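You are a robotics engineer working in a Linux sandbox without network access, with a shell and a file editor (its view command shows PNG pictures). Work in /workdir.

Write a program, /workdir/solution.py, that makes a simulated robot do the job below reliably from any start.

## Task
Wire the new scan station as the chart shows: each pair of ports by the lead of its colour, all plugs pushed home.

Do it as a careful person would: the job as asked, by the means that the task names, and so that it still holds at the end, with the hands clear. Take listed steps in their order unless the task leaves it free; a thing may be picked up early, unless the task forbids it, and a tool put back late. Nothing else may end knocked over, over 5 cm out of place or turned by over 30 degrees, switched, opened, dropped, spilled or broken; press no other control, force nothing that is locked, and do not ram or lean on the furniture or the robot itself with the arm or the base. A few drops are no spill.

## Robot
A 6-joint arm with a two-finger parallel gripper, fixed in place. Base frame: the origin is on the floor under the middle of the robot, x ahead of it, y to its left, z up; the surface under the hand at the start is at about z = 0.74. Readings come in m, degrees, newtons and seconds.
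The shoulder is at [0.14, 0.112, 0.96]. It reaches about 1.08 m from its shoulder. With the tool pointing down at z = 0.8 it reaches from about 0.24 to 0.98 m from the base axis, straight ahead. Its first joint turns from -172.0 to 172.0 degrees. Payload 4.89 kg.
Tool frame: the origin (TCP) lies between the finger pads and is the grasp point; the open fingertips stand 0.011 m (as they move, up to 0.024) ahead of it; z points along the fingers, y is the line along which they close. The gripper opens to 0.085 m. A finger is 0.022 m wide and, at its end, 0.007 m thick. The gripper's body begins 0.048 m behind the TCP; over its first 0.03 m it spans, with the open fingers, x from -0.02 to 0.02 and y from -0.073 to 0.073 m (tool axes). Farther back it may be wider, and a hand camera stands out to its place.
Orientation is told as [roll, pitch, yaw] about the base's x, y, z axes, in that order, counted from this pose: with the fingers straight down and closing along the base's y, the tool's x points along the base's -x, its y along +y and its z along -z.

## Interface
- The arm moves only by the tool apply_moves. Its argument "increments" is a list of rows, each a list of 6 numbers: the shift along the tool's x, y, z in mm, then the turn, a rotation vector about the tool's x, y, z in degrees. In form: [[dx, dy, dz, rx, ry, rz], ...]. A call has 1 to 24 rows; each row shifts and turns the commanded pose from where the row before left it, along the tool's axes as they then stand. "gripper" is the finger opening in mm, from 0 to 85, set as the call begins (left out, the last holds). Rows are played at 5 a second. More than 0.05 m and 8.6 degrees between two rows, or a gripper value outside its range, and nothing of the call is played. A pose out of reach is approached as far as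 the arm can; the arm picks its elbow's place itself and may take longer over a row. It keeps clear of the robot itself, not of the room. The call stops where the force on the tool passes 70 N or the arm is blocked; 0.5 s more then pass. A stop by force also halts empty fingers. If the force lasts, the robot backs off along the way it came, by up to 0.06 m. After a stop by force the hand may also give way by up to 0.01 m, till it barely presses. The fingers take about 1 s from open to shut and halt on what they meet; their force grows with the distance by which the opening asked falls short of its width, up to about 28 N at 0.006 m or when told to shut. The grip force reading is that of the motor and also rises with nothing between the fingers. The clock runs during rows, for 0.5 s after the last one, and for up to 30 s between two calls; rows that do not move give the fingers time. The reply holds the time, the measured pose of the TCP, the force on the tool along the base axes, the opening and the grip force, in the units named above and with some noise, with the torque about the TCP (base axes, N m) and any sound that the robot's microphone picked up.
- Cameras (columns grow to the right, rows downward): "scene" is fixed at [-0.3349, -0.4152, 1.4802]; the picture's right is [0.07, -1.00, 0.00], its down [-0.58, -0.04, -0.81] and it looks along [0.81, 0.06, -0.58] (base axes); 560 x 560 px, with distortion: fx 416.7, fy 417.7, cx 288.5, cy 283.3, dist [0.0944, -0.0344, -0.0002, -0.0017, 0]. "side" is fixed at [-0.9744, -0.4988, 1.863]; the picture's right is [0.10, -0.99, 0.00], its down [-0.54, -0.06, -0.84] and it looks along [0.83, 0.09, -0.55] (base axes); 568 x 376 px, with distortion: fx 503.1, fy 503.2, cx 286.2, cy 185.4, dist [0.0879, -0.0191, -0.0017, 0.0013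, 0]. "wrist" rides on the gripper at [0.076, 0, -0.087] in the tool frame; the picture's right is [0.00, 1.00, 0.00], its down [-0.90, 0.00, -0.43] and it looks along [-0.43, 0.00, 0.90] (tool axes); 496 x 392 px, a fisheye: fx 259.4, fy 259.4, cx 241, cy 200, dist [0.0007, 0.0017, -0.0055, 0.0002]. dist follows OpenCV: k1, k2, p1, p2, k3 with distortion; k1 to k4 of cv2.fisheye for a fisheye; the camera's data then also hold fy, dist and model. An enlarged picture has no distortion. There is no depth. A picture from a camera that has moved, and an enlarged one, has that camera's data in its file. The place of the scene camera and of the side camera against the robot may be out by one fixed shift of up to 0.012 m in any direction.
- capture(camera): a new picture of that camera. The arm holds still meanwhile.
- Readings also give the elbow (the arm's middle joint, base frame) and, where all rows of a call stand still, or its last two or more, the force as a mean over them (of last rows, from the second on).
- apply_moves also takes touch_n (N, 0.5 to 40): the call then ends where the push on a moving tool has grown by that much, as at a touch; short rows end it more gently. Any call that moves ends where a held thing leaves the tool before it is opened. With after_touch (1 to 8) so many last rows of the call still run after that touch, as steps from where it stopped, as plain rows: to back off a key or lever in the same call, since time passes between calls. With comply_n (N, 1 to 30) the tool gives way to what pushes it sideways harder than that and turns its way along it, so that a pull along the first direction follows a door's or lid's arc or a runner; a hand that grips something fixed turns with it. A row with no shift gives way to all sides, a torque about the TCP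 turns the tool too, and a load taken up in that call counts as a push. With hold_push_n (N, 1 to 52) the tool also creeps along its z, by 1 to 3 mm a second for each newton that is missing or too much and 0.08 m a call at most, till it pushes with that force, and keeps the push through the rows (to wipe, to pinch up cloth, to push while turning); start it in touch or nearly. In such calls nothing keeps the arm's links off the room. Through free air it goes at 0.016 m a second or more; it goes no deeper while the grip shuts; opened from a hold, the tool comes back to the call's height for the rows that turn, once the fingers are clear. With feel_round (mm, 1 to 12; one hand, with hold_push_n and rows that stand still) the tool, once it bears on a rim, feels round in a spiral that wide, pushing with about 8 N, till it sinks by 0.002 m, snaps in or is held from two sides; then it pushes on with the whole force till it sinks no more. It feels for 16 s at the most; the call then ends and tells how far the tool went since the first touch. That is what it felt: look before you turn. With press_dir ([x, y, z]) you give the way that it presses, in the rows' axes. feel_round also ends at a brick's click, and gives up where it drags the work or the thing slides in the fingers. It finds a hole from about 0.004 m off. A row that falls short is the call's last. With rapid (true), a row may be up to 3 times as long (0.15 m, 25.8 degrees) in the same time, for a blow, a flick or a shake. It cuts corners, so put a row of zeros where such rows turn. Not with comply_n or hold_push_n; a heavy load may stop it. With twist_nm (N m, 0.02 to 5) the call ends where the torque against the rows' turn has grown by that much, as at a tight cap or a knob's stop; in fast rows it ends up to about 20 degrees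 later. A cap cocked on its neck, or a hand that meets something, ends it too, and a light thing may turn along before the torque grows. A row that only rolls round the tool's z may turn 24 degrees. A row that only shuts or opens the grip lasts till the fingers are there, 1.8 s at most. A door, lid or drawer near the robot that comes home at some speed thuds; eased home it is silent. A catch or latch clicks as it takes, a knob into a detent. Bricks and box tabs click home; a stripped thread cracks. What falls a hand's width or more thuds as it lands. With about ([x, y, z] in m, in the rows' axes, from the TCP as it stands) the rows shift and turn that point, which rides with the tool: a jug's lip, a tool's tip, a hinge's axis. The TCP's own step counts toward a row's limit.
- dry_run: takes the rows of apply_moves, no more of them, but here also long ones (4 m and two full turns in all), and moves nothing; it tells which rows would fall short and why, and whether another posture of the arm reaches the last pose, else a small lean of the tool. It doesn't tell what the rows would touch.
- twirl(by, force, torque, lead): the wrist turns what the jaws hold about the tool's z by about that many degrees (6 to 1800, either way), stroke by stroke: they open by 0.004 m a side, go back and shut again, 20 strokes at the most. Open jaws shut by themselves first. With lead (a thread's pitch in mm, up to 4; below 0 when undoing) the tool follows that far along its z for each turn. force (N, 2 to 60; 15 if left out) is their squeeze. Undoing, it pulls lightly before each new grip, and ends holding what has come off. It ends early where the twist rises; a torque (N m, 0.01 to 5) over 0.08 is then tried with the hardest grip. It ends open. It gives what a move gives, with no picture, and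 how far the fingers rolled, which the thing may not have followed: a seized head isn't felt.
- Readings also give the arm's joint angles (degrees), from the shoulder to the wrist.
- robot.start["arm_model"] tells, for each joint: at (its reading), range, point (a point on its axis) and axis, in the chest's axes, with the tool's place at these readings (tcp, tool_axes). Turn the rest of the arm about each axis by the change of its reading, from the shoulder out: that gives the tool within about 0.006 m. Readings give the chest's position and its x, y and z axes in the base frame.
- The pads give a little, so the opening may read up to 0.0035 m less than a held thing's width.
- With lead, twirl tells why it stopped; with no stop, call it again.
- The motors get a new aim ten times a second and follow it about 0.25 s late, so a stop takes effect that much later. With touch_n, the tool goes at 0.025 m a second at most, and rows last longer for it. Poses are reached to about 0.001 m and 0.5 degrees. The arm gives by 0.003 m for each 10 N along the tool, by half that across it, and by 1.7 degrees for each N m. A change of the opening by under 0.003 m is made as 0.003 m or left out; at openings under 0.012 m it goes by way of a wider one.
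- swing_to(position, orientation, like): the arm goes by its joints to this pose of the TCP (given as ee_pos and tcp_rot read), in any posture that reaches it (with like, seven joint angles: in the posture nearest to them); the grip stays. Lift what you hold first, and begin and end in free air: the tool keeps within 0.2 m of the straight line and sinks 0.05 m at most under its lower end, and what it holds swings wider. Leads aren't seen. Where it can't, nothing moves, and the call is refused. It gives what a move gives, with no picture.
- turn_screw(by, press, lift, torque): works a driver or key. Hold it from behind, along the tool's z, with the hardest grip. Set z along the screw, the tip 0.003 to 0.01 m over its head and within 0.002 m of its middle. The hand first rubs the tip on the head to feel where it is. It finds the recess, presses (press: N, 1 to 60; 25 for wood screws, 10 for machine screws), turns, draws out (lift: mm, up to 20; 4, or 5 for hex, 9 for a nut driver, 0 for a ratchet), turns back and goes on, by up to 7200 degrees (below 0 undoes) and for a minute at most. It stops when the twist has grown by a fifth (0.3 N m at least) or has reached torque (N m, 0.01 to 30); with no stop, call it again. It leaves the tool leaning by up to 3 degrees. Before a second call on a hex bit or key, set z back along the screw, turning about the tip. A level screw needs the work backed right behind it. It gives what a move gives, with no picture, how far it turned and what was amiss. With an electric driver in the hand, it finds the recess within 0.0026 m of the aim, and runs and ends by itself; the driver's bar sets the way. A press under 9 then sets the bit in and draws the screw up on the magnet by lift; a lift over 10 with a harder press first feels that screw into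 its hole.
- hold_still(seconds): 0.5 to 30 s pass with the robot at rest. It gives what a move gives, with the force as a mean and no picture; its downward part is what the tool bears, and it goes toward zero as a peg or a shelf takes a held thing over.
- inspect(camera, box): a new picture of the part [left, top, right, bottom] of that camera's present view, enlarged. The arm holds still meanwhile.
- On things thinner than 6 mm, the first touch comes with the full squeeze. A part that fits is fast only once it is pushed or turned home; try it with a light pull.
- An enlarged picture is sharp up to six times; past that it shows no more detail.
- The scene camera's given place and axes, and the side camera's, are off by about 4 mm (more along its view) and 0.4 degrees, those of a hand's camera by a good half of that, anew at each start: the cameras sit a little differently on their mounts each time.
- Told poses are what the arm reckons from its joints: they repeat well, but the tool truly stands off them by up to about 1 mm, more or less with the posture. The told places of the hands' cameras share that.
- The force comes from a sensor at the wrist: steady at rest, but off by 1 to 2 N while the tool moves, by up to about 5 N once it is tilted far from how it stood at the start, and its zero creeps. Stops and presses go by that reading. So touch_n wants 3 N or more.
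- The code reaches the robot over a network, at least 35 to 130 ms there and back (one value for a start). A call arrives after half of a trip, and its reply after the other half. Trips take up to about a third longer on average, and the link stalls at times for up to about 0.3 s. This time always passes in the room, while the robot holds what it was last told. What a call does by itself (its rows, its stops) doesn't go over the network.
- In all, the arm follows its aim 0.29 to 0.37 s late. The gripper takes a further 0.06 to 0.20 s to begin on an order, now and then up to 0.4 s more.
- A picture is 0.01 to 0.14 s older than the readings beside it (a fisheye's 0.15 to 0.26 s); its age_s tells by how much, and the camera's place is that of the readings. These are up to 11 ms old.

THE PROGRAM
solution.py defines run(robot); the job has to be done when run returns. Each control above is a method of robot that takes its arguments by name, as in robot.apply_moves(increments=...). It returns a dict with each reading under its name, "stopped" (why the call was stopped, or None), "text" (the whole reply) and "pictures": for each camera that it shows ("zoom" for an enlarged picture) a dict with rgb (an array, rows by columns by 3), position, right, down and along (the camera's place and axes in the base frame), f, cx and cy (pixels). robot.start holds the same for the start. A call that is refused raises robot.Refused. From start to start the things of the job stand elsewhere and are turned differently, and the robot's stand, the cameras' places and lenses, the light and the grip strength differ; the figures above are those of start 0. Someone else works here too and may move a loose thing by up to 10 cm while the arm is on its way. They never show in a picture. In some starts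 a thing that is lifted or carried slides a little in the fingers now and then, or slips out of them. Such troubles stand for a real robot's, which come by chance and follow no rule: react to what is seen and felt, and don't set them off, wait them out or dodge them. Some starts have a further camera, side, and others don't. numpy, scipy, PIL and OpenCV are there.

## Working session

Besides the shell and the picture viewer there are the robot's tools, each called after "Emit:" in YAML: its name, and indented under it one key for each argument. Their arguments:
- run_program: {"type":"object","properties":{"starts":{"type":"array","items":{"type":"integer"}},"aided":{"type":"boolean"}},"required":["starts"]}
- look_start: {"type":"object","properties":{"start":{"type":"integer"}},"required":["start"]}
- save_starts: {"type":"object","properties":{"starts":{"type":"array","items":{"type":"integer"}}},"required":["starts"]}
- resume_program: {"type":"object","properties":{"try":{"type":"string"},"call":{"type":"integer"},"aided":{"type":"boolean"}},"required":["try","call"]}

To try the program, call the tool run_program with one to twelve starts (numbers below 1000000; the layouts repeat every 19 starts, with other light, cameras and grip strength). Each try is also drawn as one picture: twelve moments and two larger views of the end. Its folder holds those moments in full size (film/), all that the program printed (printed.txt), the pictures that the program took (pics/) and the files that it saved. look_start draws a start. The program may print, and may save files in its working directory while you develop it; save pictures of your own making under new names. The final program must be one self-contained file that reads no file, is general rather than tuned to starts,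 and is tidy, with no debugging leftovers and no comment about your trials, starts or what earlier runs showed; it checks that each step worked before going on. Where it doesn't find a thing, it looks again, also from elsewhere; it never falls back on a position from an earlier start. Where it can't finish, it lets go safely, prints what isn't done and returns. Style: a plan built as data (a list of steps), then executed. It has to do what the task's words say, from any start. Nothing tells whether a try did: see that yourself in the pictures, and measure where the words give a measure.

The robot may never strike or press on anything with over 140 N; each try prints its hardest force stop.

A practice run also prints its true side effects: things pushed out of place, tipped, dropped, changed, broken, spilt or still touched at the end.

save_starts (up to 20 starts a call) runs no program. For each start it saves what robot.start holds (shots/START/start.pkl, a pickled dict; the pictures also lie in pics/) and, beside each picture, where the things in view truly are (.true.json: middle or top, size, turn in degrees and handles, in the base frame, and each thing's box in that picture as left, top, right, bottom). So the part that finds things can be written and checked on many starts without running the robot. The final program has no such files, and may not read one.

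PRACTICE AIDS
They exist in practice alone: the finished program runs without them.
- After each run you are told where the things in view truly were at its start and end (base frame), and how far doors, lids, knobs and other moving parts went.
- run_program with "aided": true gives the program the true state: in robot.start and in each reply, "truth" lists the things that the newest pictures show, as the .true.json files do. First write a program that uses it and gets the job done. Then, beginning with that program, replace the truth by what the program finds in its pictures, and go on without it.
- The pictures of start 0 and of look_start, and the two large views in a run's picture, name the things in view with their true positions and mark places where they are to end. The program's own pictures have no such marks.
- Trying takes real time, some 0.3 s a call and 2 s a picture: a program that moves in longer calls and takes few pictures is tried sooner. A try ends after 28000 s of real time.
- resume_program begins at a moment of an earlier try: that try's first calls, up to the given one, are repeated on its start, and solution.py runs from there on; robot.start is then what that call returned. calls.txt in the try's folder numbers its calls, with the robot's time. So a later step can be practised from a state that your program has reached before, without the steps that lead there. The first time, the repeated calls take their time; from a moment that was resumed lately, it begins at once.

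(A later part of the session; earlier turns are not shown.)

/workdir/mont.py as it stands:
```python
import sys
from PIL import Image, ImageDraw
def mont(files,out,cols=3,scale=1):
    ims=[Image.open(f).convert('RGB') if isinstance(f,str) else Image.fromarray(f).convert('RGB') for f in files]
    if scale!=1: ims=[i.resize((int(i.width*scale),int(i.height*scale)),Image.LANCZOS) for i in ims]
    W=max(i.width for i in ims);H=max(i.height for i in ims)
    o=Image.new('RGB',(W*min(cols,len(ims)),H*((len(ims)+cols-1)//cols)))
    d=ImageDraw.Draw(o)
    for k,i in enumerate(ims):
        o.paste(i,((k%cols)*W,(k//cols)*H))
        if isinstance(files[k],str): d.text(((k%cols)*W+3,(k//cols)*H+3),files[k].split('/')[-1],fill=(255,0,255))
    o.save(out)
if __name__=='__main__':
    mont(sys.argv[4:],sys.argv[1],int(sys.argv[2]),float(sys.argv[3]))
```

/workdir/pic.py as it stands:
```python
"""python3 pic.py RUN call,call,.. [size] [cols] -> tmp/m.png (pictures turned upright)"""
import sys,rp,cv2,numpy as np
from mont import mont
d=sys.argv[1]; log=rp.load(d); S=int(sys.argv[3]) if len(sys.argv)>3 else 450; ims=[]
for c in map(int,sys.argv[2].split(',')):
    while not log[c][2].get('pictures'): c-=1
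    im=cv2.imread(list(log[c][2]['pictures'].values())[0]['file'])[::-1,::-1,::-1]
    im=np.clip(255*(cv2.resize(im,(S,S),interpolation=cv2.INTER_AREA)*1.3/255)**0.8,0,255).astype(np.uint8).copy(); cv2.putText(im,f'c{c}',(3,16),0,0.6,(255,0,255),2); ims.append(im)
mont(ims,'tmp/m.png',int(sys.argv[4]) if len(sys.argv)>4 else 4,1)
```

Emit:
run_program:
  starts: [8,13,14,15,16,17,18]

```text
start 8: the program ran to its end; ended at 612 s after 357 calls; force stops 0; side effects: none; picture: runs/012_start8/film.png
truly, at the start (base frame, m): black lead middle [0.571, -0.067, 0.742]; black plug middle [0.646, -0.177, 0.746], turned -163.0 degrees; black plug middle [0.569, -0.2, 0.746], turned -163.0 degrees; blue lead middle [0.586, -0.159, 0.744]; blue plug middle [0.694, -0.238, 0.745], turned -148.0 degrees; blue plug middle [0.626, -0.279, 0.745], turned -148.0 degrees; red lead middle [0.454, -0.277, 0.743]; red plug middle [0.573, -0.335, 0.746], turned -133.0 degrees; red plug middle [0.519, -0.393, 0.746], turned -133.0 degrees; green lead middle [0.409, -0.381, 0.742]; green plug middle [0.498, -0.481, 0.745], turned -156.0 degrees; green plug middle [0.424, -0.513, 0.745], turned -156.0 degrees; yellow lead middle [0.287, -0.519, 0.743]; yellow plug middle [0.408, -0.579, 0.747], turned -134.0 degrees; yellow plug middle [0.353, -0.637, 0.747], turned -134.0 degrees; white lead middle [0.226, -0.454, 0.743]
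truly, at the end (base frame, m): black lead middle [0.676, -0.219, 0.76]; black plug middle [0.828, -0.234, 0.78], turned -135.0 degrees; black plug middle [0.727, -0.335, 0.78], turned -135.0 degrees; blue lead middle [0.639, -0.274, 0.76]; blue plug middle [0.792, -0.269, 0.78], turned -135.0 degrees; blue plug middle [0.61, -0.451, 0.78], turned -135.0 degrees; red lead middle [0.565, -0.337, 0.769]; red plug middle [0.693, -0.364, 0.78], turned -135.0 degrees; red plug middle [0.64, -0.422, 0.78], turned -135.0 degrees; green lead middle [0.39, -0.507, 0.76]; green plug middle [0.55, -0.511, 0.78], turned -135.0 degrees; green plug middle [0.394, -0.667, 0.78], turned -135.0 degrees; yellow lead middle [0.436, -0.488, 0.764]; yellow plug middle [0.522, -0.542, 0.78], turned -135.0 degrees; yellow plug middle [0.463, -0.601, 0.78], turned -135.0 degrees; white lead middle [0.396, -0.548, 0.771]
All plugs are home.

start 13: the program ran to its end; ended at 909 s after 529 calls; force stops 1, the hardest at 70 N; side effects: none; picture: runs/012_start13/film.png
truly, at the start (base frame, m): black lead middle [0.644, -0.034, 0.743]; black plug middle [0.701, -0.155, 0.746], turned -172.0 degrees; black plug middle [0.621, -0.165, 0.746], turned -172.0 degrees; blue lead middle [0.537, -0.141, 0.742]; blue plug middle [0.605, -0.255, 0.745], turned -167.0 degrees; blue plug middle [0.527, -0.274, 0.745], turned -167.0 degrees; red lead middle [0.31, -0.354, 0.744]; red plug middle [0.435, -0.349, 0.746], turned -111.0 degrees; red plug middle [0.427, -0.431, 0.746], turned -110.0 degrees; green lead middle [0.279, -0.392, 0.743]; green plug middle [0.396, -0.46, 0.746], turned -136.0 degrees; green plug middle [0.335, -0.513, 0.745], turned -138.0 degrees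; yellow lead middle [0.187, -0.549, 0.744]; yellow plug middle [0.3, -0.62, 0.747], turned -137.0 degrees; yellow plug middle [0.242, -0.674, 0.747], turned -138.0 degrees; white lead middle [0.069, -0.571, 0.742]
truly, at the end (base frame, m): black lead middle [0.621, -0.196, 0.76]; black plug middle [0.757, -0.234, 0.78], turned -135.0 degrees; black plug middle [0.656, -0.335, 0.78], turned -135.0 degrees; blue lead middle [0.553, -0.281, 0.762]; blue plug middle [0.722, -0.269, 0.78], turned -135.0 degrees; blue plug middle [0.539, -0.451, 0.78], turned -135.0 degrees; red lead middle [0.472, -0.276, 0.752]; red plug middle [0.625, -0.366, 0.78], turned -135.0 degrees; red plug middle [0.454, -0.365, 0.746], turned -115.0 degrees; green lead middle [0.326, -0.458, 0.756]; green plug middle [0.436, -0.378, 0.747], turned -147.0 degrees; green plug middle [0.323, -0.667, 0.78], turned -135.0 degrees; yellow lead middle [0.332, -0.482, 0.76]; yellow plug middle [0.451, -0.542, 0.78], turned -135.0 degrees; yellow plug middle [0.392, -0.602, 0.78], turned -135.0 degrees; white lead middle [0.324, -0.55, 0.772]
Trying again: a finger landed on something.
Trying again: the yellow plug has slid in the fingers.
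Trying again: a finger landed on something.
Trying again: a finger landed on something.
Trying again: a finger landed on something.
Trying again: a finger landed on something.
Trying again: a finger landed on something.
Trying again: a finger landed on something.
Trying again: a finger landed on something.
Trying again: a finger landed on something.
Trying again: a finger landed on something.
Trying again: a finger landed on something.
Trying again: a finger landed on something.
Not plugged: TERMINAL DC, TERMINAL 3

start 14: the program ran to its end; ended at 644 s after 391 calls; force stops 0; side effects: none; picture: runs/012_start14/film.png
truly, at the start (base frame, m): black lead middle [0.799, -0.118, 0.743]; black plug middle [0.907, -0.197, 0.746], turned -144.0 degrees; black plug middle [0.842, -0.244, 0.746], turned -144.0 degrees; blue lead middle [0.653, -0.229, 0.742]; blue plug middle [0.774, -0.283, 0.745], turned -132.0 degrees; blue plug middle [0.721, -0.343, 0.745], turned -130.0 degrees; red lead middle [0.672, -0.316, 0.743]; red plug middle [0.788, -0.378, 0.746], turned -135.0 degrees; red plug middle [0.732, -0.435, 0.746], turned -134.0 degrees; green lead middle [0.568, -0.337, 0.742]; green plug middle [0.668, -0.426, 0.745], turned -149.0 degrees; green plug middle [0.6, -0.467, 0.745], turned -149.0 degrees; yellow lead middle [0.458, -0.483, 0.743]; yellow plug middle [0.528, -0.599, 0.747], turned -166.0 degrees; yellow plug middle [0.45, -0.618, 0.747], turned -166.0 degrees; white lead middle [0.286, -0.691, 0.742]
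truly, at the end (base frame, m): black lead middle [0.794, -0.235, 0.759]; black plug middle [0.934, -0.269, 0.78], turned -135.0 degrees; black plug middle [0.833, -0.37, 0.78], turned -135.0 degrees; blue lead middle [0.73, -0.318, 0.76]; blue plug middle [0.898, -0.304, 0.78], turned -135.0 degrees; blue plug middle [0.716, -0.487, 0.78], turned -135.0 degrees; red lead middle [0.683, -0.343, 0.758]; red plug middle [0.802, -0.401, 0.78], turned -135.0 degrees; red plug middle [0.746, -0.457, 0.78], turned -135.0 degrees; green lead middle [0.499, -0.54, 0.758]; green plug middle [0.656, -0.546, 0.779], turned -135.0 degrees; green plug middle [0.5, -0.702, 0.78], turned -135.0 degrees; yellow lead middle [0.502, -0.525, 0.756]; yellow plug middle [0.628, -0.577, 0.78], turned -135.0 degrees; yellow plug middle [0.568, -0.636, 0.78], turned -135.0 degrees; white lead middle [0.502, -0.582, 0.768]
Trying again: the blue plug does not go into TERMINAL 1.
All plugs are home.

start 15: the program ran to its end; ended at 523 s after 324 calls; force stops 0; side effects: none; picture: runs/012_start15/film.png
truly, at the start (base frame, m): black lead middle [0.071, 0.771, 0.743]; black plug middle [0.191, 0.828, 0.746], turned -82.0 degrees; black plug middle [0.202, 0.749, 0.746], turned -82.0 degrees; blue lead middle [0.174, 0.543, 0.743]; blue plug middle [0.248, 0.653, 0.745], turned -51.0 degrees; blue plug middle [0.298, 0.59, 0.746], turned -51.0 degrees; red lead middle [0.286, 0.578, 0.743]; red plug middle [0.347, 0.697, 0.746], turned -44.0 degrees; red plug middle [0.404, 0.641, 0.746], turned -44.0 degrees; green lead middle [0.432, 0.361, 0.742]; green plug middle [0.443, 0.494, 0.745], turned -22.0 degrees; green plug middle [0.517, 0.463, 0.745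], turned -22.0 degrees; yellow lead middle [0.509, 0.247, 0.743]; yellow plug middle [0.512, 0.382, 0.747], turned -18.0 degrees; yellow plug middle [0.588, 0.357, 0.747], turned -18.0 degrees; white lead middle [0.608, 0.143, 0.742]
truly, at the end (base frame, m): black lead middle [0.196, 0.692, 0.759]; black plug middle [0.234, 0.828, 0.78], turned -45.0 degrees; black plug middle [0.335, 0.727, 0.78], turned -45.0 degrees; blue lead middle [0.282, 0.624, 0.762]; blue plug middle [0.269, 0.792, 0.78], turned -45.0 degrees; blue plug middle [0.451, 0.61, 0.78], turned -45.0 degrees; red lead middle [0.311, 0.575, 0.758]; red plug middle [0.366, 0.696, 0.78], turned -45.0 degrees; red plug middle [0.422, 0.64, 0.78], turned -45.0 degrees; green lead middle [0.506, 0.391, 0.76]; green plug middle [0.511, 0.55, 0.78], turned -45.0 degrees; green plug middle [0.667, 0.394, 0.78], turned -45.0 degrees; yellow lead middle [0.494, 0.393, 0.757]; yellow plug middle [0.542, 0.522, 0.78], turned -45.0 degrees; yellow plug middle [0.601, 0.463, 0.78], turned -45.0 degrees; white lead middle [0.551, 0.395, 0.77]
All plugs are home.

start 16: the program ran to its end; ended at 813 s after 489 calls; force stops 1, the hardest at 70 N; side effects: none; picture: runs/012_start16/film.png
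truly, at the start (base frame, m): black lead middle [0.657, -0.118, 0.743]; black plug middle [0.761, -0.201, 0.746], turned -146.0 degrees; black plug middle [0.694, -0.246, 0.746], turned -146.0 degrees; blue lead middle [0.448, -0.271, 0.742]; blue plug middle [0.581, -0.257, 0.745], turned -101.0 degrees; blue plug middle [0.565, -0.335, 0.745], turned -101.0 degrees; red lead middle [0.36, -0.389, 0.743]; red plug middle [0.483, -0.442, 0.746], turned -131.0 degrees; red plug middle [0.43, -0.502, 0.746], turned -130.0 degrees; green lead middle [0.261, -0.394, 0.743]; green plug middle [0.395, -0.43, 0.745], turned -121.0 degrees; green plug middle [0.34, -0.494, 0.745], turned -122.0 degrees; yellow lead middle [0.135, -0.582, 0.745]; yellow plug middle [0.266, -0.577, 0.747], turned -109.0 degrees; yellow plug middle [0.252, -0.657, 0.747], turned -106.0 degrees; white lead middle [0.129, -0.593, 0.743]
truly, at the end (base frame, m): black lead middle [0.639, -0.194, 0.762]; black plug middle [0.757, -0.234, 0.78], turned -135.0 degrees; black plug middle [0.655, -0.334, 0.78], turned -134.0 degrees; blue lead middle [0.554, -0.28, 0.76]; blue plug middle [0.722, -0.269, 0.78], turned -135.0 degrees; blue plug middle [0.539, -0.45, 0.78], turned -136.0 degrees; red lead middle [0.508, -0.306, 0.76]; red plug middle [0.625, -0.366, 0.78], turned -135.0 degrees; red plug middle [0.569, -0.422, 0.78], turned -135.0 degrees; green lead middle [0.38, -0.396, 0.75]; green plug middle [0.48, -0.511, 0.78], turned -135.0 degrees; green plug middle [0.339, -0.514, 0.745], turned -171.0 degrees; yellow lead middle [0.365, -0.492, 0.758]; yellow plug middle [0.45, -0.542, 0.78], turned -135.0 degrees; yellow plug middle [0.392, -0.601, 0.78], turned -137.0 degrees; white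 lead middle [0.326, -0.55, 0.767]
Trying again: the blue plug does not show in the fingers.
Trying again: the blue plug has slid in the fingers.
Trying again: the yellow plug does not show in the fingers.
Trying again: the green lead has moved.
Trying again: a finger landed on something.
Trying again: a finger landed on something.
Trying again: a finger landed on something.
Trying again: the fingers do not hold the plug alone.
Trying again: a finger landed on something.
Trying again: a finger landed on something.
Not plugged: SCANNER USB

start 17: the program ran to its end; ended at 533 s after 326 calls; force stops 0; side effects: none; picture: runs/012_start17/film.png
truly, at the start (base frame, m): black lead middle [0.689, 0.036, 0.743]; black plug middle [0.806, -0.028, 0.746], turned -136.0 degrees; black plug middle [0.748, -0.083, 0.746], turned -136.0 degrees; blue lead middle [0.597, -0.062, 0.743]; blue plug middle [0.689, -0.158, 0.745], turned -152.0 degrees; blue plug middle [0.621, -0.193, 0.745], turned -157.0 degrees; red lead middle [0.619, -0.157, 0.743]; red plug middle [0.695, -0.275, 0.746], turned -165.0 degrees; red plug middle [0.613, -0.282, 0.746], turned -155.0 degrees; green lead middle [0.434, -0.3, 0.742]; green plug middle [0.531, -0.392, 0.745], turned -151.0 degrees; green plug middle [0.462, -0.431, 0.745], turned -151.0 degrees; yellow lead middle [0.294, -0.421, 0.743]; yellow plug middle [0.425, -0.458, 0.747], turned -123.0 degrees; yellow plug middle [0.381, -0.525, 0.747], turned -123.0 degrees; white lead middle [0.133, -0.453, 0.742]
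truly, at the end (base frame, m): black lead middle [0.723, -0.093, 0.76]; black plug middle [0.863, -0.128, 0.78], turned -135.0 degrees; black plug middle [0.762, -0.229, 0.78], turned -135.0 degrees; blue lead middle [0.659, -0.176, 0.762]; blue plug middle [0.828, -0.163, 0.78], turned -135.0 degrees; blue plug middle [0.645, -0.345, 0.78], turned -135.0 degrees; red lead middle [0.615, -0.199, 0.758]; red plug middle [0.731, -0.26, 0.78], turned -135.0 degrees; red plug middle [0.675, -0.316, 0.78], turned -135.0 degrees; green lead middle [0.427, -0.4, 0.759]; green plug middle [0.586, -0.405, 0.78], turned -135.0 degrees; green plug middle [0.43, -0.561, 0.78], turned -135.0 degrees; yellow lead middle [0.433, -0.381, 0.756]; yellow plug middle [0.557, -0.436, 0.78], turned -135.0 degrees; yellow plug middle [0.497, -0.495, 0.779], turned -135.0 degrees; white lead middle [0.43, -0.445, 0.77]
All plugs are home.

start 18: the program crashed; ended at 450 s after 275 calls; force stops 0; side effects: none; picture: runs/012_start18/film.png
truly, at the start (base frame, m): black lead middle [0.622, -0.182, 0.742]; black plug middle [0.713, -0.28, 0.746], turned -155.0 degrees; black plug middle [0.64, -0.314, 0.746], turned -155.0 degrees; blue lead middle [0.485, -0.312, 0.742]; blue plug middle [0.606, -0.368, 0.745], turned -133.0 degrees; blue plug middle [0.552, -0.427, 0.745], turned -133.0 degrees; red lead middle [0.452, -0.53, 0.743]; red plug middle [0.584, -0.513, 0.746], turned -102.0 degrees; red plug middle [0.57, -0.592, 0.746], turned -102.0 degrees; green lead middle [0.382, -0.474, 0.744]; green plug middle [0.505, -0.533, 0.746], turned -135.0 degrees; green plug middle [0.447, -0.587, 0.746], turned -130.0 degrees; yellow lead middle [0.271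, -0.651, 0.743]; yellow plug middle [0.399, -0.694, 0.747], turned -126.0 degrees; yellow plug middle [0.352, -0.759, 0.747], turned -126.0 degrees; white lead middle [0.135, -0.614, 0.739]
truly, at the end (base frame, m): black lead middle [0.727, -0.302, 0.758]; black plug middle [0.863, -0.34, 0.78], turned -135.0 degrees; black plug middle [0.762, -0.441, 0.78], turned -135.0 degrees; blue lead middle [0.659, -0.389, 0.76]; blue plug middle [0.828, -0.375, 0.78], turned -135.0 degrees; blue plug middle [0.645, -0.558, 0.78], turned -135.0 degrees; red lead middle [0.614, -0.412, 0.759]; red plug middle [0.731, -0.472, 0.78], turned -135.0 degrees; red plug middle [0.675, -0.528, 0.78], turned -135.0 degrees; green lead middle [0.475, -0.501, 0.748]; green plug middle [0.585, -0.616, 0.78], turned -135.0 degrees; green plug middle [0.444, -0.608, 0.745], turned -155.0 degrees; yellow lead middle [0.432, -0.592, 0.759]; yellow plug middle [0.557, -0.648, 0.78], turned -135.0 degrees; yellow plug middle [0.497, -0.707, 0.78], turned -134.0 degrees; white lead middle [0.406, -0.55, 0.746]
Trying again: the green lead has moved.
Traceback (most recent call last):
  File "solution.py", line 1581, in run
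    _run(REC)
    ~~~~^^^^^
  File "solution.py", line 1549, in run
    job.execute(PLAN)
    ~~~~~~~~~~~^^^^^^
  File "solution.py", line 1205, in execute
    step.action(self, *step.arguments)
    ~~~~~~~~~~~^^^^^^^^^^^^^^^^^^^^^^^
  File "solution.py", line 1534, in wire
    self.execute(self.wiring_plan()[:1])
    ~~~~~~~~~~~~^^^^^^^^^^^^^^^^^^^^^^^^
  File "solution.py", line 1205, in execute
    step.action(self, *step.arguments)
    ~~~~~~~~~~~^^^^^^^^^^^^^^^^^^^^^^^
  File "solution.py", line 1496, in connect
    self.plug_in(lead, port, self.clear_plug(lead, near, stubborn=self.tries[port] in (3, 5)))
    ~~~~~~~~~~~~^^^^^^^^^^^^^^^^^^^^^^^^^^^^^^^^^^^^^^^^^^^^^^^^^^^^^^^^^^^^^^^^^^^^^^^^^^^^^^
  File "solution.py", line 1483, in plug_in
    self.insert(lead, port, held)
    ~~~~~~~~~~~^^^^^^^^^^^^^^^^^^
  File "solution.py", line 1458, in insert
    held, view = self.measure_held(lead, port, held)
                 ~~~~~~~~~~~~~~~~~^^^^^^^^^^^^^^^^^^
  File "solution.py", line 1414, in measure_held
    plug, support = best_fit(picture, [guess.nudged([0, 0, 0, 0, droop, 0]) for droop in (0, 20, -20)], IN_HAND)
                    ~~~~~~~~^^^^^^^^^^^^^^^^^^^^^^^^^^^^^^^^^^^^^^^^^^^^^^^^^^^^^^^^^^^^^^^^^^^^^^^^^^^^^^^^^^^^
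  File "solution.py", line 585, in best_fit
    fit = fit_plug(picture, prior, doubt)
  File "solution.py", line 548, in fit_plug
    motion, likeness, _ = picture.edges(prior.nudged(step), 12 * MM * share)
                          ~~~~~~~~~~~~~^^^^^^^^^^^^^^^^^^^^^^^^^^^^^^^^^^^^^
  File "solution.py", line 491, in edges
    points, outward = outline(self.kind, pose.inverse()(view.pose.p))
                      ~~~~~~~^^^^^^^^^^^^^^^^^^^^^^^^^^^^^^^^^^^^^^^^
  File "solution.py", line 468, in outline
    return np.array(marks).transpose(1, 0, 2)
           ~~~~~~~~~~~~~~~~~~~~~~~~~^^^^^^^^^
ValueError: axes don't match array
```

```bash
cd /workdir && cp -r src src_011 && python3 summ.py runs/012_start13 runs/012_start16 runs/012_start18 runs/012_start14 runs/012_start8
```

```text
012_start13 blu red blu gre red yel yel red red red red gre yel red gre gre gre gre gre gre bla bla whi whi  | gaps 0.0 1.52 | min support [0.93, 0.63, 0.92] | snaps 11
   c77 blue TERMINAL 1 [-160. -147. 5.5]: room Way(tilt=12, raised=True) 58.56 riding 0
   c127 red TERMINAL DC [ 30. -95. 6.5]: room Way(tilt=12, raised=False) -6.29 riding 0
   c131 red TERMINAL DC [ 30. -95. 6.5]: landed False [ 0.16 -1.53 9.31]
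   c133 red TERMINAL DC [ 30. -95. 6.5]: TROUBLE a finger landed on something
   c141 yellow TERMINAL LAN [245. -65. 7.]: room Way(tilt=20, raised=True) 5.92 riding 0
   c143 yellow TERMINAL LAN [245. -65. 7.]: close [245.15 -66.02 7.01] [87.9 -2.4 -0.4] 0.63
   c148 yellow TERMINAL LAN [245. -65. 7.]: held [3.75 0.36 0. ] [0.7 1.1 3.7] 0.97
   c152 yellow TERMINAL LAN [245. -65. 7.]: TROUBLE the yellow plug has slid in the fingers
   c160 yellow TERMINAL LAN [244. -75. 7.]: room Way(tilt=12, raised=True) 8.76 riding 0
   c162 yellow TERMINAL LAN [244. -75. 7.]: close [246.36 -74.19 7. ] [71.6 -0.3 -0.4] 0.7
   c171 yellow TERMINAL LAN [244. -75. 7.]: push 3.77 [ 1.13 -3.39 -1.3 ] {'pop'}
   c172 yellow TERMINAL LAN [244. -75. 7.]: push 7.71 [ 0.43 -4.81 0.7 ] {'pop'}
   c173 yellow TERMINAL LAN [244. -75. 7.]: push 10.22 [ 0.22 -15.34 1.7 ] {'pop'}
   c174 yellow TERMINAL LAN [244. -75. 7.]: push 13.97 [ -0.2 -17.47 2.6 ] {'pop', 'snap'}
   c179 yellow TERMINAL LAN [244. -75. 7.]: in port SCANNER USB [0. 0. 0.] [90. 0. 0.] 0.0
   c181 yellow TERMINAL LAN [244. -75. 7.]: in port SCANNER USB [0. 0. 0.] [90. 0. 0.] 0.0
   c193 red TERMINAL DC [ 19. -43. 6.5]: room Way(tilt=12, raised=False) -5.94 riding 0
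   c193 red TERMINAL DC [ 19. -43. 6.5]: tug (3, 2, 60, -45, 24, (-5.3), (13.7))
   c197 red TERMINAL DC [ 19. -43. 6.5]: landed False [-0.11 -1.22 9.35]
   c199 red TERMINAL DC [ 19. -43. 6.5]: TROUBLE a finger landed on something
   c207 red TERMINAL DC [ 19. -42. 6.5]: room Way(tilt=12, raised=True) -6.21 riding 0
   c207 red TERMINAL DC [ 19. -42. 6.5]: tug (3, 2, 60, -45, 24, (-5.4), (13.3))
   c211 red TERMINAL DC [ 19. -42. 6.5]: cord 3.2
   c216 red TERMINAL DC [ 19. -42. 6.5]: above [ 40.04 -107.05 6.5 ] [94.2 0. 0. ] 0.99 moved [-12.98 2.51 0. ]
   c216 red TERMINAL DC [ 19. -42. 6.5]: room Way(tilt=20, raised=True) -6.03 riding 0
   c216 red TERMINAL DC [ 19. -42. 6.5]: tug (3, 2, 0, 45, 24, (-5.4), (21.7))
   c220 red TERMINAL DC [ 19. -42. 6.5]: landed False [ 0.33 -1.06 5.74]
   c222 red TERMINAL DC [ 19. -42. 6.5]: TROUBLE a finger landed on something
   c230 red TERMINAL DC [ 41. -106. 6.5]: room Way(tilt=12, raised=False) -6.22 riding 0
   c230 red TERMINAL DC [ 41. -106. 6.5]: tug (3, 2, 0, 45, 24, (-5.5), (22.2))
   c234 red TERMINAL DC [ 41. -106. 6.5]: landed False [ 0.97 -1.94 9.43]
   c236 red TERMINAL DC [ 41. -106. 6.5]: TROUBLE a finger landed on something
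   c244 red TERMINAL DC [ 41. -104. 6.5]: room Way(tilt=12, raised=False) -6.21 riding 0
   c244 red TERMINAL DC [ 41. -104. 6.5]: tug (3, 2, 0, 45, 24, (-5.5), (22.9))
   c248 red TERMINAL DC [ 41. -104. 6.5]: cord 3.2
   c253 red TERMINAL DC [ 41. -104. 6.5]: above [ -20.57 -102.34 6.5 ] [108.4 0. 0. ] 0.99 moved [-16.11 -1.44 0. ]
   c253 red TERMINAL DC [ 41. -104. 6.5]: room Way(tilt=12, raised=False) -6.49 riding 0
   c253 red TERMINAL DC [ 41. -104. 6.5]: tug (3, 2, 40, 60, 24, (-5.5), (16.1))
   c257 red TERMINAL DC [ 41. -104. 6.5]: landed False [ 0.55 -1.03 9.23]
   c259 red TERMINAL DC [ 41. -104. 6.5]: TROUBLE a finger landed on something
   c294 yellow NETWORK LAN [326. -69. 7.]: close [324.9 -68.79 7.05] [84.5 0.3 -0.4] 0.65
   c316 red TERMINAL DC [ -21. -101. 6.5]: room Way(tilt=12, raised=True) -6.38 riding 0
   c316 red TERMINAL DC [ -21. -101. 6.5]: tug (3, 2, 20, 45, 24, (-5.3), (11.6))
   c320 red TERMINAL DC [ -21. -101. 6.5]: landed False [ 0.35 -0.84 6. ]
   c322 red TERMINAL DC [ -21. -101. 6.5]: TROUBLE a finger landed on something
   c330 green TERMINAL 3 [ 0. -103. 5.5]: room Way(tilt=12, raised=True) -7.91 riding 0
   c330 green TERMINAL 3 [ 0. -103. 5.5]: tug (9, 2, 20, -45, 24, (-4.5), (14.3))
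   c334 green TERMINAL 3 [ 0. -103. 5.5]: landed False [-0.38 -1.39 7.9 ]
   c336 green TERMINAL 3 [ 0. -103. 5.5]: TROUBLE a finger landed on something
   c344 green TERMINAL 3 [ 0. -103. 5.5]: room Way(tilt=12, raised=False) -8.69 riding 0
   c344 green TERMINAL 3 [ 0. -103. 5.5]: tug (9, 2, 20, -45, 24, (-4.8), (14.2))
   c348 green TERMINAL 3 [ 0. -103. 5.5]: landed False [-0.39 -2.87 11.19]
   c350 green TERMINAL 3 [ 0. -103. 5.5]: TROUBLE a finger landed on something
   c358 green TERMINAL 3 [ 1. -102. 5.5]: room Way(tilt=12, raised=False) -8.64 riding 0
   c358 green TERMINAL 3 [ 1. -102. 5.5]: tug (9, 2, 20, -45, 24, (-4.7), (14.3))
   c362 green TERMINAL 3 [ 1. -102. 5.5]: cord 3.2
   c367 green TERMINAL 3 [ 1. -102. 5.5]: room Way(tilt=12, raised=False) -8.24 riding 0
   c367 green TERMINAL 3 [ 1. -102. 5.5]: tug (9, 2, 40, 60, 24, (-5.0), (14.5))
   c371 green TERMINAL 3 [ 1. -102. 5.5]: landed False [-0.1 -1.82 11.08]
   c373 green TERMINAL 3 [ 1. -102. 5.5]: TROUBLE a finger landed on something
   c381 green TERMINAL 3 [ 43. -126. 5.5]: room Way(tilt=28, raised=False) -8.91 riding 0
   c381 green TERMINAL 3 [ 43. -126. 5.5]: tug (9, 2, 40, 60, 24, (-5.3), (15.0))
   c385 green TERMINAL 3 [ 43. -126. 5.5]: landed False [-1.85 -4.33 10.4 ]
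   c387 green TERMINAL 3 [ 43. -126. 5.5]: TROUBLE a finger landed on something
   c395 green TERMINAL 3 [ 43. -126. 5.5]: room Way(tilt=20, raised=True) -8.25 riding 0
   c395 green TERMINAL 3 [ 43. -126. 5.5]: tug (9, 2, 40, 60, 24, (-5.2), (14.9))
   c399 green TERMINAL 3 [ 43. -126. 5.5]: cord 3.2
   c404 green TERMINAL 3 [ 43. -126. 5.5]: room Way(tilt=12, raised=True) -8.65 riding 0
   c404 green TERMINAL 3 [ 43. -126. 5.5]: tug (7, 2, 0, -45, 24, (-5.6), (19.8))
   c409 green TERMINAL 3 [ 43. -126. 5.5]: landed False [-0.59 -1.81 7.9 ]
   c411 green TERMINAL 3 [ 43. -126. 5.5]: TROUBLE a finger landed on something
   c419 green TERMINAL 3 [ -21. -139. 5.5]: room Way(tilt=12, raised=True) -8.68 riding 0
   c419 green TERMINAL 3 [ -21. -139. 5.5]: tug (7, 2, 0, -45, 24, (-5.5), (19.8))
   c423 green TERMINAL 3 [ -21. -139. 5.5]: landed False [-0.36 -1.85 7.7 ]
   c425 green TERMINAL 3 [ -21. -139. 5.5]: TROUBLE a finger landed on something
   c528 white TERMINAL 2 [ 267. -139. 5.5]: in port POWER A [0.27 1.52 0. ] [90.5 0. 0. ] 0.87
012_start16 bla bla blu blu blu blu red red yel yel yel gre gre gre gre gre gre gre gre whi whi  | gaps -0.88 0.54 | min support [0.59, 0.64, 0.0] | snaps 11
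   c100 blue PRINTER USB [-209. -123. 5.5]: room Way(tilt=12, raised=True) 37.52 riding 0
   c107 blue PRINTER USB [-209. -123. 5.5]: held [0. 0. 0.] [0. 0. 0.] 0.0
   c111 blue PRINTER USB [-209. -123. 5.5]: TROUBLE the blue plug does not show in the fingers
   c119 blue PRINTER USB [-211. -113. 5.5]: room Way(tilt=12, raised=True) 25.76 riding 0
   c127 blue PRINTER USB [-211. -113. 5.5]: held [ 0.04 -0.16 0.06] [ 0.1 15.7 -0.2] 0.67
   c131 blue PRINTER USB [-211. -113. 5.5]: TROUBLE the blue plug has slid in the fingers
   c139 blue PRINTER USB [-212. -111. 5.5]: tug (23, 2, 20, -15, 0, (40.3), (40.6))
   c143 blue PRINTER USB [-212. -111. 5.5]: cord 3.1
   c172 red POWER B [ -9. -61. 6.5]: room Way(tilt=28, raised=False) 6.22 riding 0
   c257 yellow TERMINAL LAN [208. -93. 7.]: room Way(tilt=12, raised=True) 16.71 riding 0
   c264 yellow TERMINAL LAN [208. -93. 7.]: held [-0.05 -0.03 -0.02] [ 0. -0. 0.] 0.01
   c268 yellow TERMINAL LAN [208. -93. 7.]: TROUBLE the yellow plug does not show in the fingers
   c312 green TERMINAL 3 [ -80. -116. 5.5]: above [ -78.32 -115.05 5.5 ] [104.1 0. 0. ] 0.59 moved [1.68 0.95 0. ]
   c312 green TERMINAL 3 [ -80. -116. 5.5]: room Way(tilt=20, raised=False) -10.52 riding 49
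   c312 green TERMINAL 3 [ -80. -116. 5.5]: tug (21, 12, 20, -75, 0, (3.5), (17.2))
   c316 green TERMINAL 3 [ -80. -116. 5.5]: cord 2.3
   c321 green TERMINAL 3 [ -80. -116. 5.5]: above [ -63.43 -141.98 5.5 ] [129.5 0. 0. ] 0.98 moved [-60.37 -45.9 -0. ]
   c321 green TERMINAL 3 [ -80. -116. 5.5]: TROUBLE the green lead has moved
   c329 green TERMINAL 3 [ -63. -142. 5.5]: room Way(tilt=12, raised=True) 40.4 riding 0
   c354 green SCANNER USB [ 127. -123. 5.5: above [ 127.2 -122.55 5.5 ] [83.8 0. 0. ] 0.61 moved [0.2 0.45 0. ]
   c354 green SCANNER USB [ 127. -123. 5.5: room Way(tilt=12, raised=False) -10.72 riding 35
   c356 green SCANNER USB [ 127. -123. 5.5: close [ 127.29 -122.87 5.37] [83.7 0.5 0.1] 0.7
   c358 green SCANNER USB [ 127. -123. 5.5: landed False [-0.31 -1.6 10.87]
   c360 green SCANNER USB [ 127. -123. 5.5: TROUBLE a finger landed on something
   c368 green SCANNER USB [ 127. -123. 5.5: above [ 127.61 -122.75 5.5 ] [85.1 0. 0. ] 0.76 moved [0.61 0.25 0. ]
   c368 green SCANNER USB [ 127. -123. 5.5: room Way(tilt=12, raised=True) -10.45 riding 25
   c370 green SCANNER USB [ 127. -123. 5.5: close [ 127.1 -122.76 5.58] [85.3 -0.9 0.4] 0.64
   c372 green SCANNER USB [ 127. -123. 5.5: landed False [ 0.26 -0.81 5.88]
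   c374 green SCANNER USB [ 127. -123. 5.5: TROUBLE a finger landed on something
   c382 green SCANNER USB [ 129. -123. 5.5: above [ 129.41 -122.3 5.5 ] [82.8 0. 0. ] 0.8 moved [0.41 0.7 0. ]
   c382 green SCANNER USB [ 129. -123. 5.5: room Way(tilt=12, raised=True) -9.68 riding 23
   c386 green SCANNER USB [ 129. -123. 5.5: landed False [-0.18 -0.93 5.87]
   c388 green SCANNER USB [ 129. -123. 5.5: TROUBLE a finger landed on something
   c396 green SCANNER USB [ 130. -122. 5.5: above [ 130.56 -122.05 5.5 ] [81.7 0. 0. ] 0.76 moved [ 0.56 -0.05 0. ]
   c396 green SCANNER USB [ 130. -122. 5.5: room Way(tilt=12, raised=True) -9.03 riding 19
   c398 green SCANNER USB [ 130. -122. 5.5: close [ 130.81 -128.17 22.97] [87.1 47.6 5.9] 0.96
   c403 green SCANNER USB [ 130. -122. 5.5: TROUBLE the fingers do not hold the plug alone
   c411 green SCANNER USB [ 130. -122. 5.5: above [ 130.66 -122.23 5.5 ] [81.6 0. 0. ] 0.74 moved [ 0.66 -0.23 0. ]
   c411 green SCANNER USB [ 130. -122. 5.5: room Way(tilt=12, raised=True) -8.86 riding 18
   c415 green SCANNER USB [ 130. -122. 5.5: landed False [-0.13 -1.33 6.14]
   c417 green SCANNER USB [ 130. -122. 5.5: TROUBLE a finger landed on something
   c425 green SCANNER USB [ 131. -121. 5.5: above [ 131.12 -121.65 5.5 ] [80.8 0. 0. ] 0.76 moved [ 0.12 -0.65 0. ]
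   c425 green SCANNER USB [ 131. -121. 5.5: room Way(tilt=20, raised=True) -9.09 riding 14
   c427 green SCANNER USB [ 131. -121. 5.5: close [ 131.17 -121.38 5.48] [80.8 -0.5 -0.2] 0.81
   c430 green SCANNER USB [ 131. -121. 5.5: landed False [ 0.52 -0.91 5.39]
   c432 green SCANNER USB [ 131. -121. 5.5: TROUBLE a finger landed on something
012_start18 bla bla blu blu red red yel yel gre gre whi  | gaps 0 0 | min support [0.85, 0.83, 0.84] | snaps 9
   c85 blue TERMINAL 1 [ -67. -172. 5.5]: held [-0.34 -0.04 -0.1 ] [ 0.2 -2.8 -0.1] 1.0
   c125 red POWER B [-30. -88. 6.5]: room Way(tilt=12, raised=False) 5.92 riding 1
   c176 yellow TERMINAL LAN [230. -93. 7.]: close [228.66 -93.22 7. ] [99.3 0.5 0. ] 0.83
   c220 green TERMINAL 3 [ -85. -127. 5.5]: room Way(tilt=20, raised=True) -9.74 riding 20
   c220 green TERMINAL 3 [ -85. -127. 5.5]: tug (21, 10, 20, -75, 0, (3.1), (14.7))
   c224 green TERMINAL 3 [ -85. -127. 5.5]: cord 3.0
   c229 green TERMINAL 3 [ -85. -127. 5.5]: above [ -59.5 -147.13 5.5 ] [121.4 0. 0. ] 0.94 moved [-50.24 -38.19 -0. ]
   c229 green TERMINAL 3 [ -85. -127. 5.5]: TROUBLE the green lead has moved
   c237 green TERMINAL 3 [ -59. -147. 5.5]: room Way(tilt=12, raised=True) 52.69 riding 0
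   c259 white TERMINAL 2 [ 160. -168. 5.5]: room Way(tilt=12, raised=True) 28.8 riding 0
   c266 white TERMINAL 2 [ 160. -168. 5.5]: held [1.54 0.24 4.25] [-0.3 19. 0.7] 0.84
012_start14 yel yel gre gre red blu red blu blu bla bla whi whi  | gaps -0.43 0.64 | min support [0.99, 0.83, 0.93] | snaps 12
   c102 green SCANNER USB [ 54. -78. 5.5]: room Way(tilt=12, raised=True) 5.56 riding 0
   c109 green SCANNER USB [ 54. -78. 5.5]: held [3.77 0.55 0.11] [-0.3 -0.5 -0.1] 1.0
   c216 blue TERMINAL 1 [-140. -102. 5.5]: room Way(tilt=12, raised=True) 13.34 riding 0
   c218 blue TERMINAL 1 [-140. -102. 5.5]: close [-140.15 -102.79 8.32] [59.2 13.9 0.4] 0.83
   c223 blue TERMINAL 1 [-140. -102. 5.5]: held [-0. 0.26 -0.13] [ -0.4 -14.6 -0. ] 1.0
   c230 blue TERMINAL 1 [-140. -102. 5.5]: port True [-0.22 0. 1.38]
   c237 blue TERMINAL 1 [-140. -102. 5.5]: port True [-0.1 0. -1.11]
   c247 blue TERMINAL 1 [-140. -102. 5.5]: TROUBLE the blue plug does not go into TERMINAL 1
   c249 blue TERMINAL 1 [-140. -102. 5.5]: in port TERMINAL 1 [0. 0. 0.] [90. 0. 0.] 0.0
   c251 blue TERMINAL 1 [-140. -102. 5.5]: in port TERMINAL 1 [0. 0. 0.] [90. 0. 0.] 0.0
   c271 blue TERMINAL 1 [-138. -100. 5.5]: room Way(tilt=12, raised=True) 12.77 riding 0
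   c295 black POWER A [-304. -97. 6.5]: room Way(tilt=12, raised=True) 26.34 riding 0
   c378 white SCALE USB [323. -67. 5.5]: held [-0.52 0.29 -0.12] [-0.5 -4. -0.1] 0.93
012_start8 blu red red blu bla bla gre yel yel whi gre whi  | gaps -1.04 0.78 | min support [0.75, 0.88, 0.81] | snaps 12
   c129 blue TERMINAL 1 [-176. -124. 5.5]: above [-174.22 -123.29 5.5 ] [79.5 0. 0. ] 0.75 moved [1.78 0.71 0. ]
   c129 blue TERMINAL 1 [-176. -124. 5.5]: room Way(tilt=12, raised=True) -10.3 riding 31
   c129 blue TERMINAL 1 [-176. -124. 5.5]: tug (21, 12, 0, 60, 24, (-1.8), (17.7))
   c137 blue TERMINAL 1 [-176. -124. 5.5]: held [0.05 0.21 0.03] [-0.3 0.1 0.1] 0.81
   c183 black PRINTER DC [-269. -82. 6.5]: room Way(tilt=12, raised=True) 16.41 riding 0
   c190 black PRINTER DC [-269. -82. 6.5]: held [1.77 0.3 0.08] [0.1 0.4 0.1] 1.0
   c301 green SCANNER USB [ 132. -102. 5.5: room Way(tilt=28, raised=False) -0.36 riding 8
   c301 green SCANNER USB [ 132. -102. 5.5: tug (24, 2, 20, -15, 0, (20.0), (13.9))
   c305 green SCANNER USB [ 132. -102. 5.5: cord 3.2
```

```bash
cd /workdir && python3 sv.py runs/012_start13 0,3,5,7,9,12 && tail -25 runs/012_start18/dbg.txt
```

```text
[[24, 26], [48, 50, 52], [71, 73, 75], [98], [121, 123, 125], [135, 137, 139], [154, 156, 158], [187, 189, 191], [203, 205], [224, 226, 228], [238, 240, 242], [263, 265], [288, 290], [310, 312, 314], [324, 326, 328], [340, 342], [352, 354, 356], [377, 379], [391, 393], [415, 417], [427, 429, 431], [453, 455], [476, 478, 480], [500, 502, 504]]
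[c237 t387]  above [ -59.51 -147.06    5.5 ] [121.4   0.    0. ] 0.95 moved [-0.51 -0.06  0.  ]
[c237 t387]  room Way(tilt=12, raised=True) 52.69 riding 0
[c239 t390]  close [ -59.91 -146.84    5.49] [121.6   2.5   0.6] 1.0
[c241 t394]  landed True [ 0.12  0.04 -0.07]
[c242 t396]  grip 18.1 [-2.08  0.06 26.05]
[c244 t400]  held [ 0.37 -0.05  0.33] [ 0.3 -1.1 -0.2] 1.0
[c244 t400]  port True [-0.07  0.    0.11]
[c247 t405]  push 4.06 [-0.64 -7.14  1.2 ] set()
[c248 t407]  push 8.52 [-0.15 -7.92  1.2 ] {'snap'}
[c249 t408]  ease 8.55 [-0.07 -0.64 -0.3 ] {'snap'}
[c257 t420]  spots green [0.97]
[c257 t420]  spots white [0.93, 0.91]
[c257 t420] order [('white', 'TERMINAL 2', 1.6), ('green', 'SCANNER USB', 0.26), ('white', 'SCALE USB', 0.0)]
[c257 t420] == white TERMINAL 2 [ 160.  -168.     5.5]
[c259 t424]  spots green [0.94]
[c259 t424]  spots white [0.91]
[c259 t424]  above [ 160.54 -166.85    5.5 ] [125.5   0.    0. ] 1.0 moved [0.54 1.15 0.  ]
[c259 t424]  room Way(tilt=12, raised=True) 28.8 riding 0
[c261 t427]  close [ 160.08 -166.65    5.6 ] [125.5   2.9   0.1] 1.0
[c263 t431]  landed True [ 0.2   0.13 -0.37]
[c264 t433]  grip 18.5 [-2.32  0.3  25.54]
[c266 t437]  held [1.54 0.24 4.25] [-0.3 19.   0.7] 0.84
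[c266 t437]  port True [-0.06  0.    0.15]
[c270 t444]  push 1.46 [-1.07 -9.55 -1.3 ] set()
[c271 t445]  ease 1.38 [ 0.07 -2.76 -2.3 ] set()
```

View /workdir/tmp/sv.png

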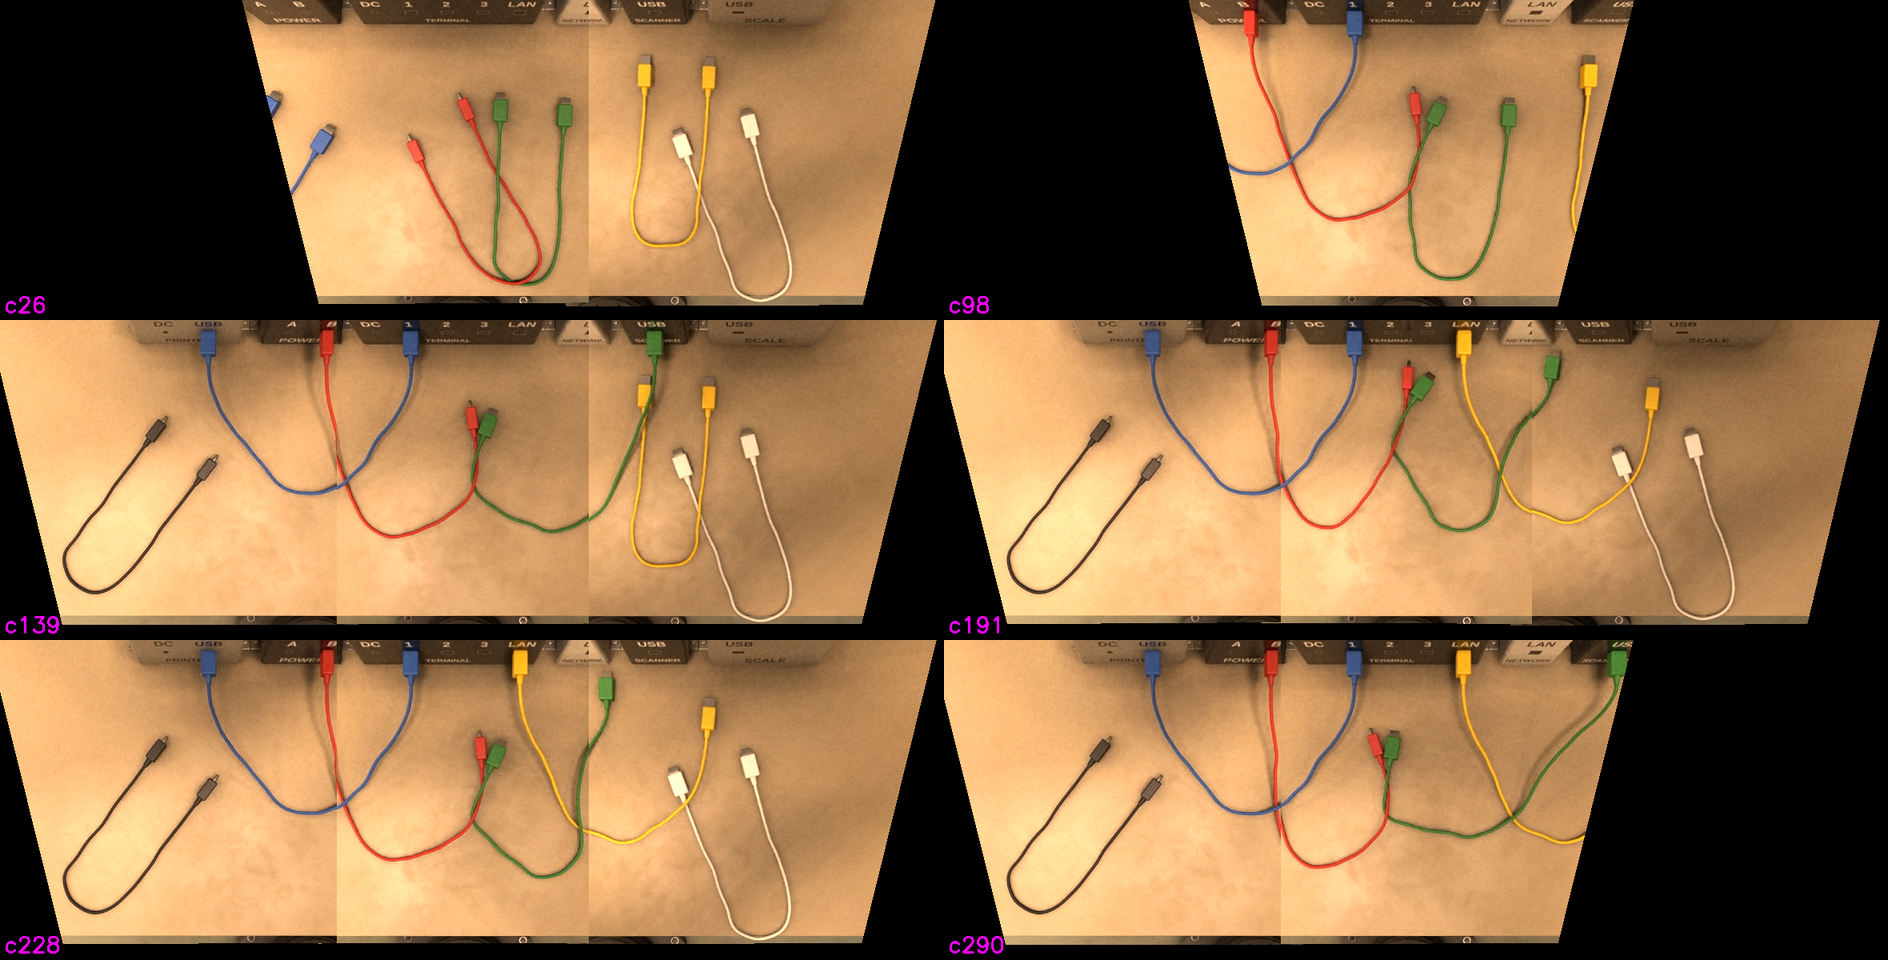

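```bash
cd /workdir && python3 pic.py runs/012_start13 24,26,127,193,216,253,330,404 470 4 && cp tmp/m.png tmp/m1.png && python3 pic.py runs/012_start16 100,102,107,127,257,264,312,354,356,398,425,427 470 4 && cp tmp/m.png tmp/m2.png && python3 pic.py runs/012_start18 220,229,259,261,266,275 470 3 && cp tmp/m.png tmp/m3.png
```

```text
(no output)
```

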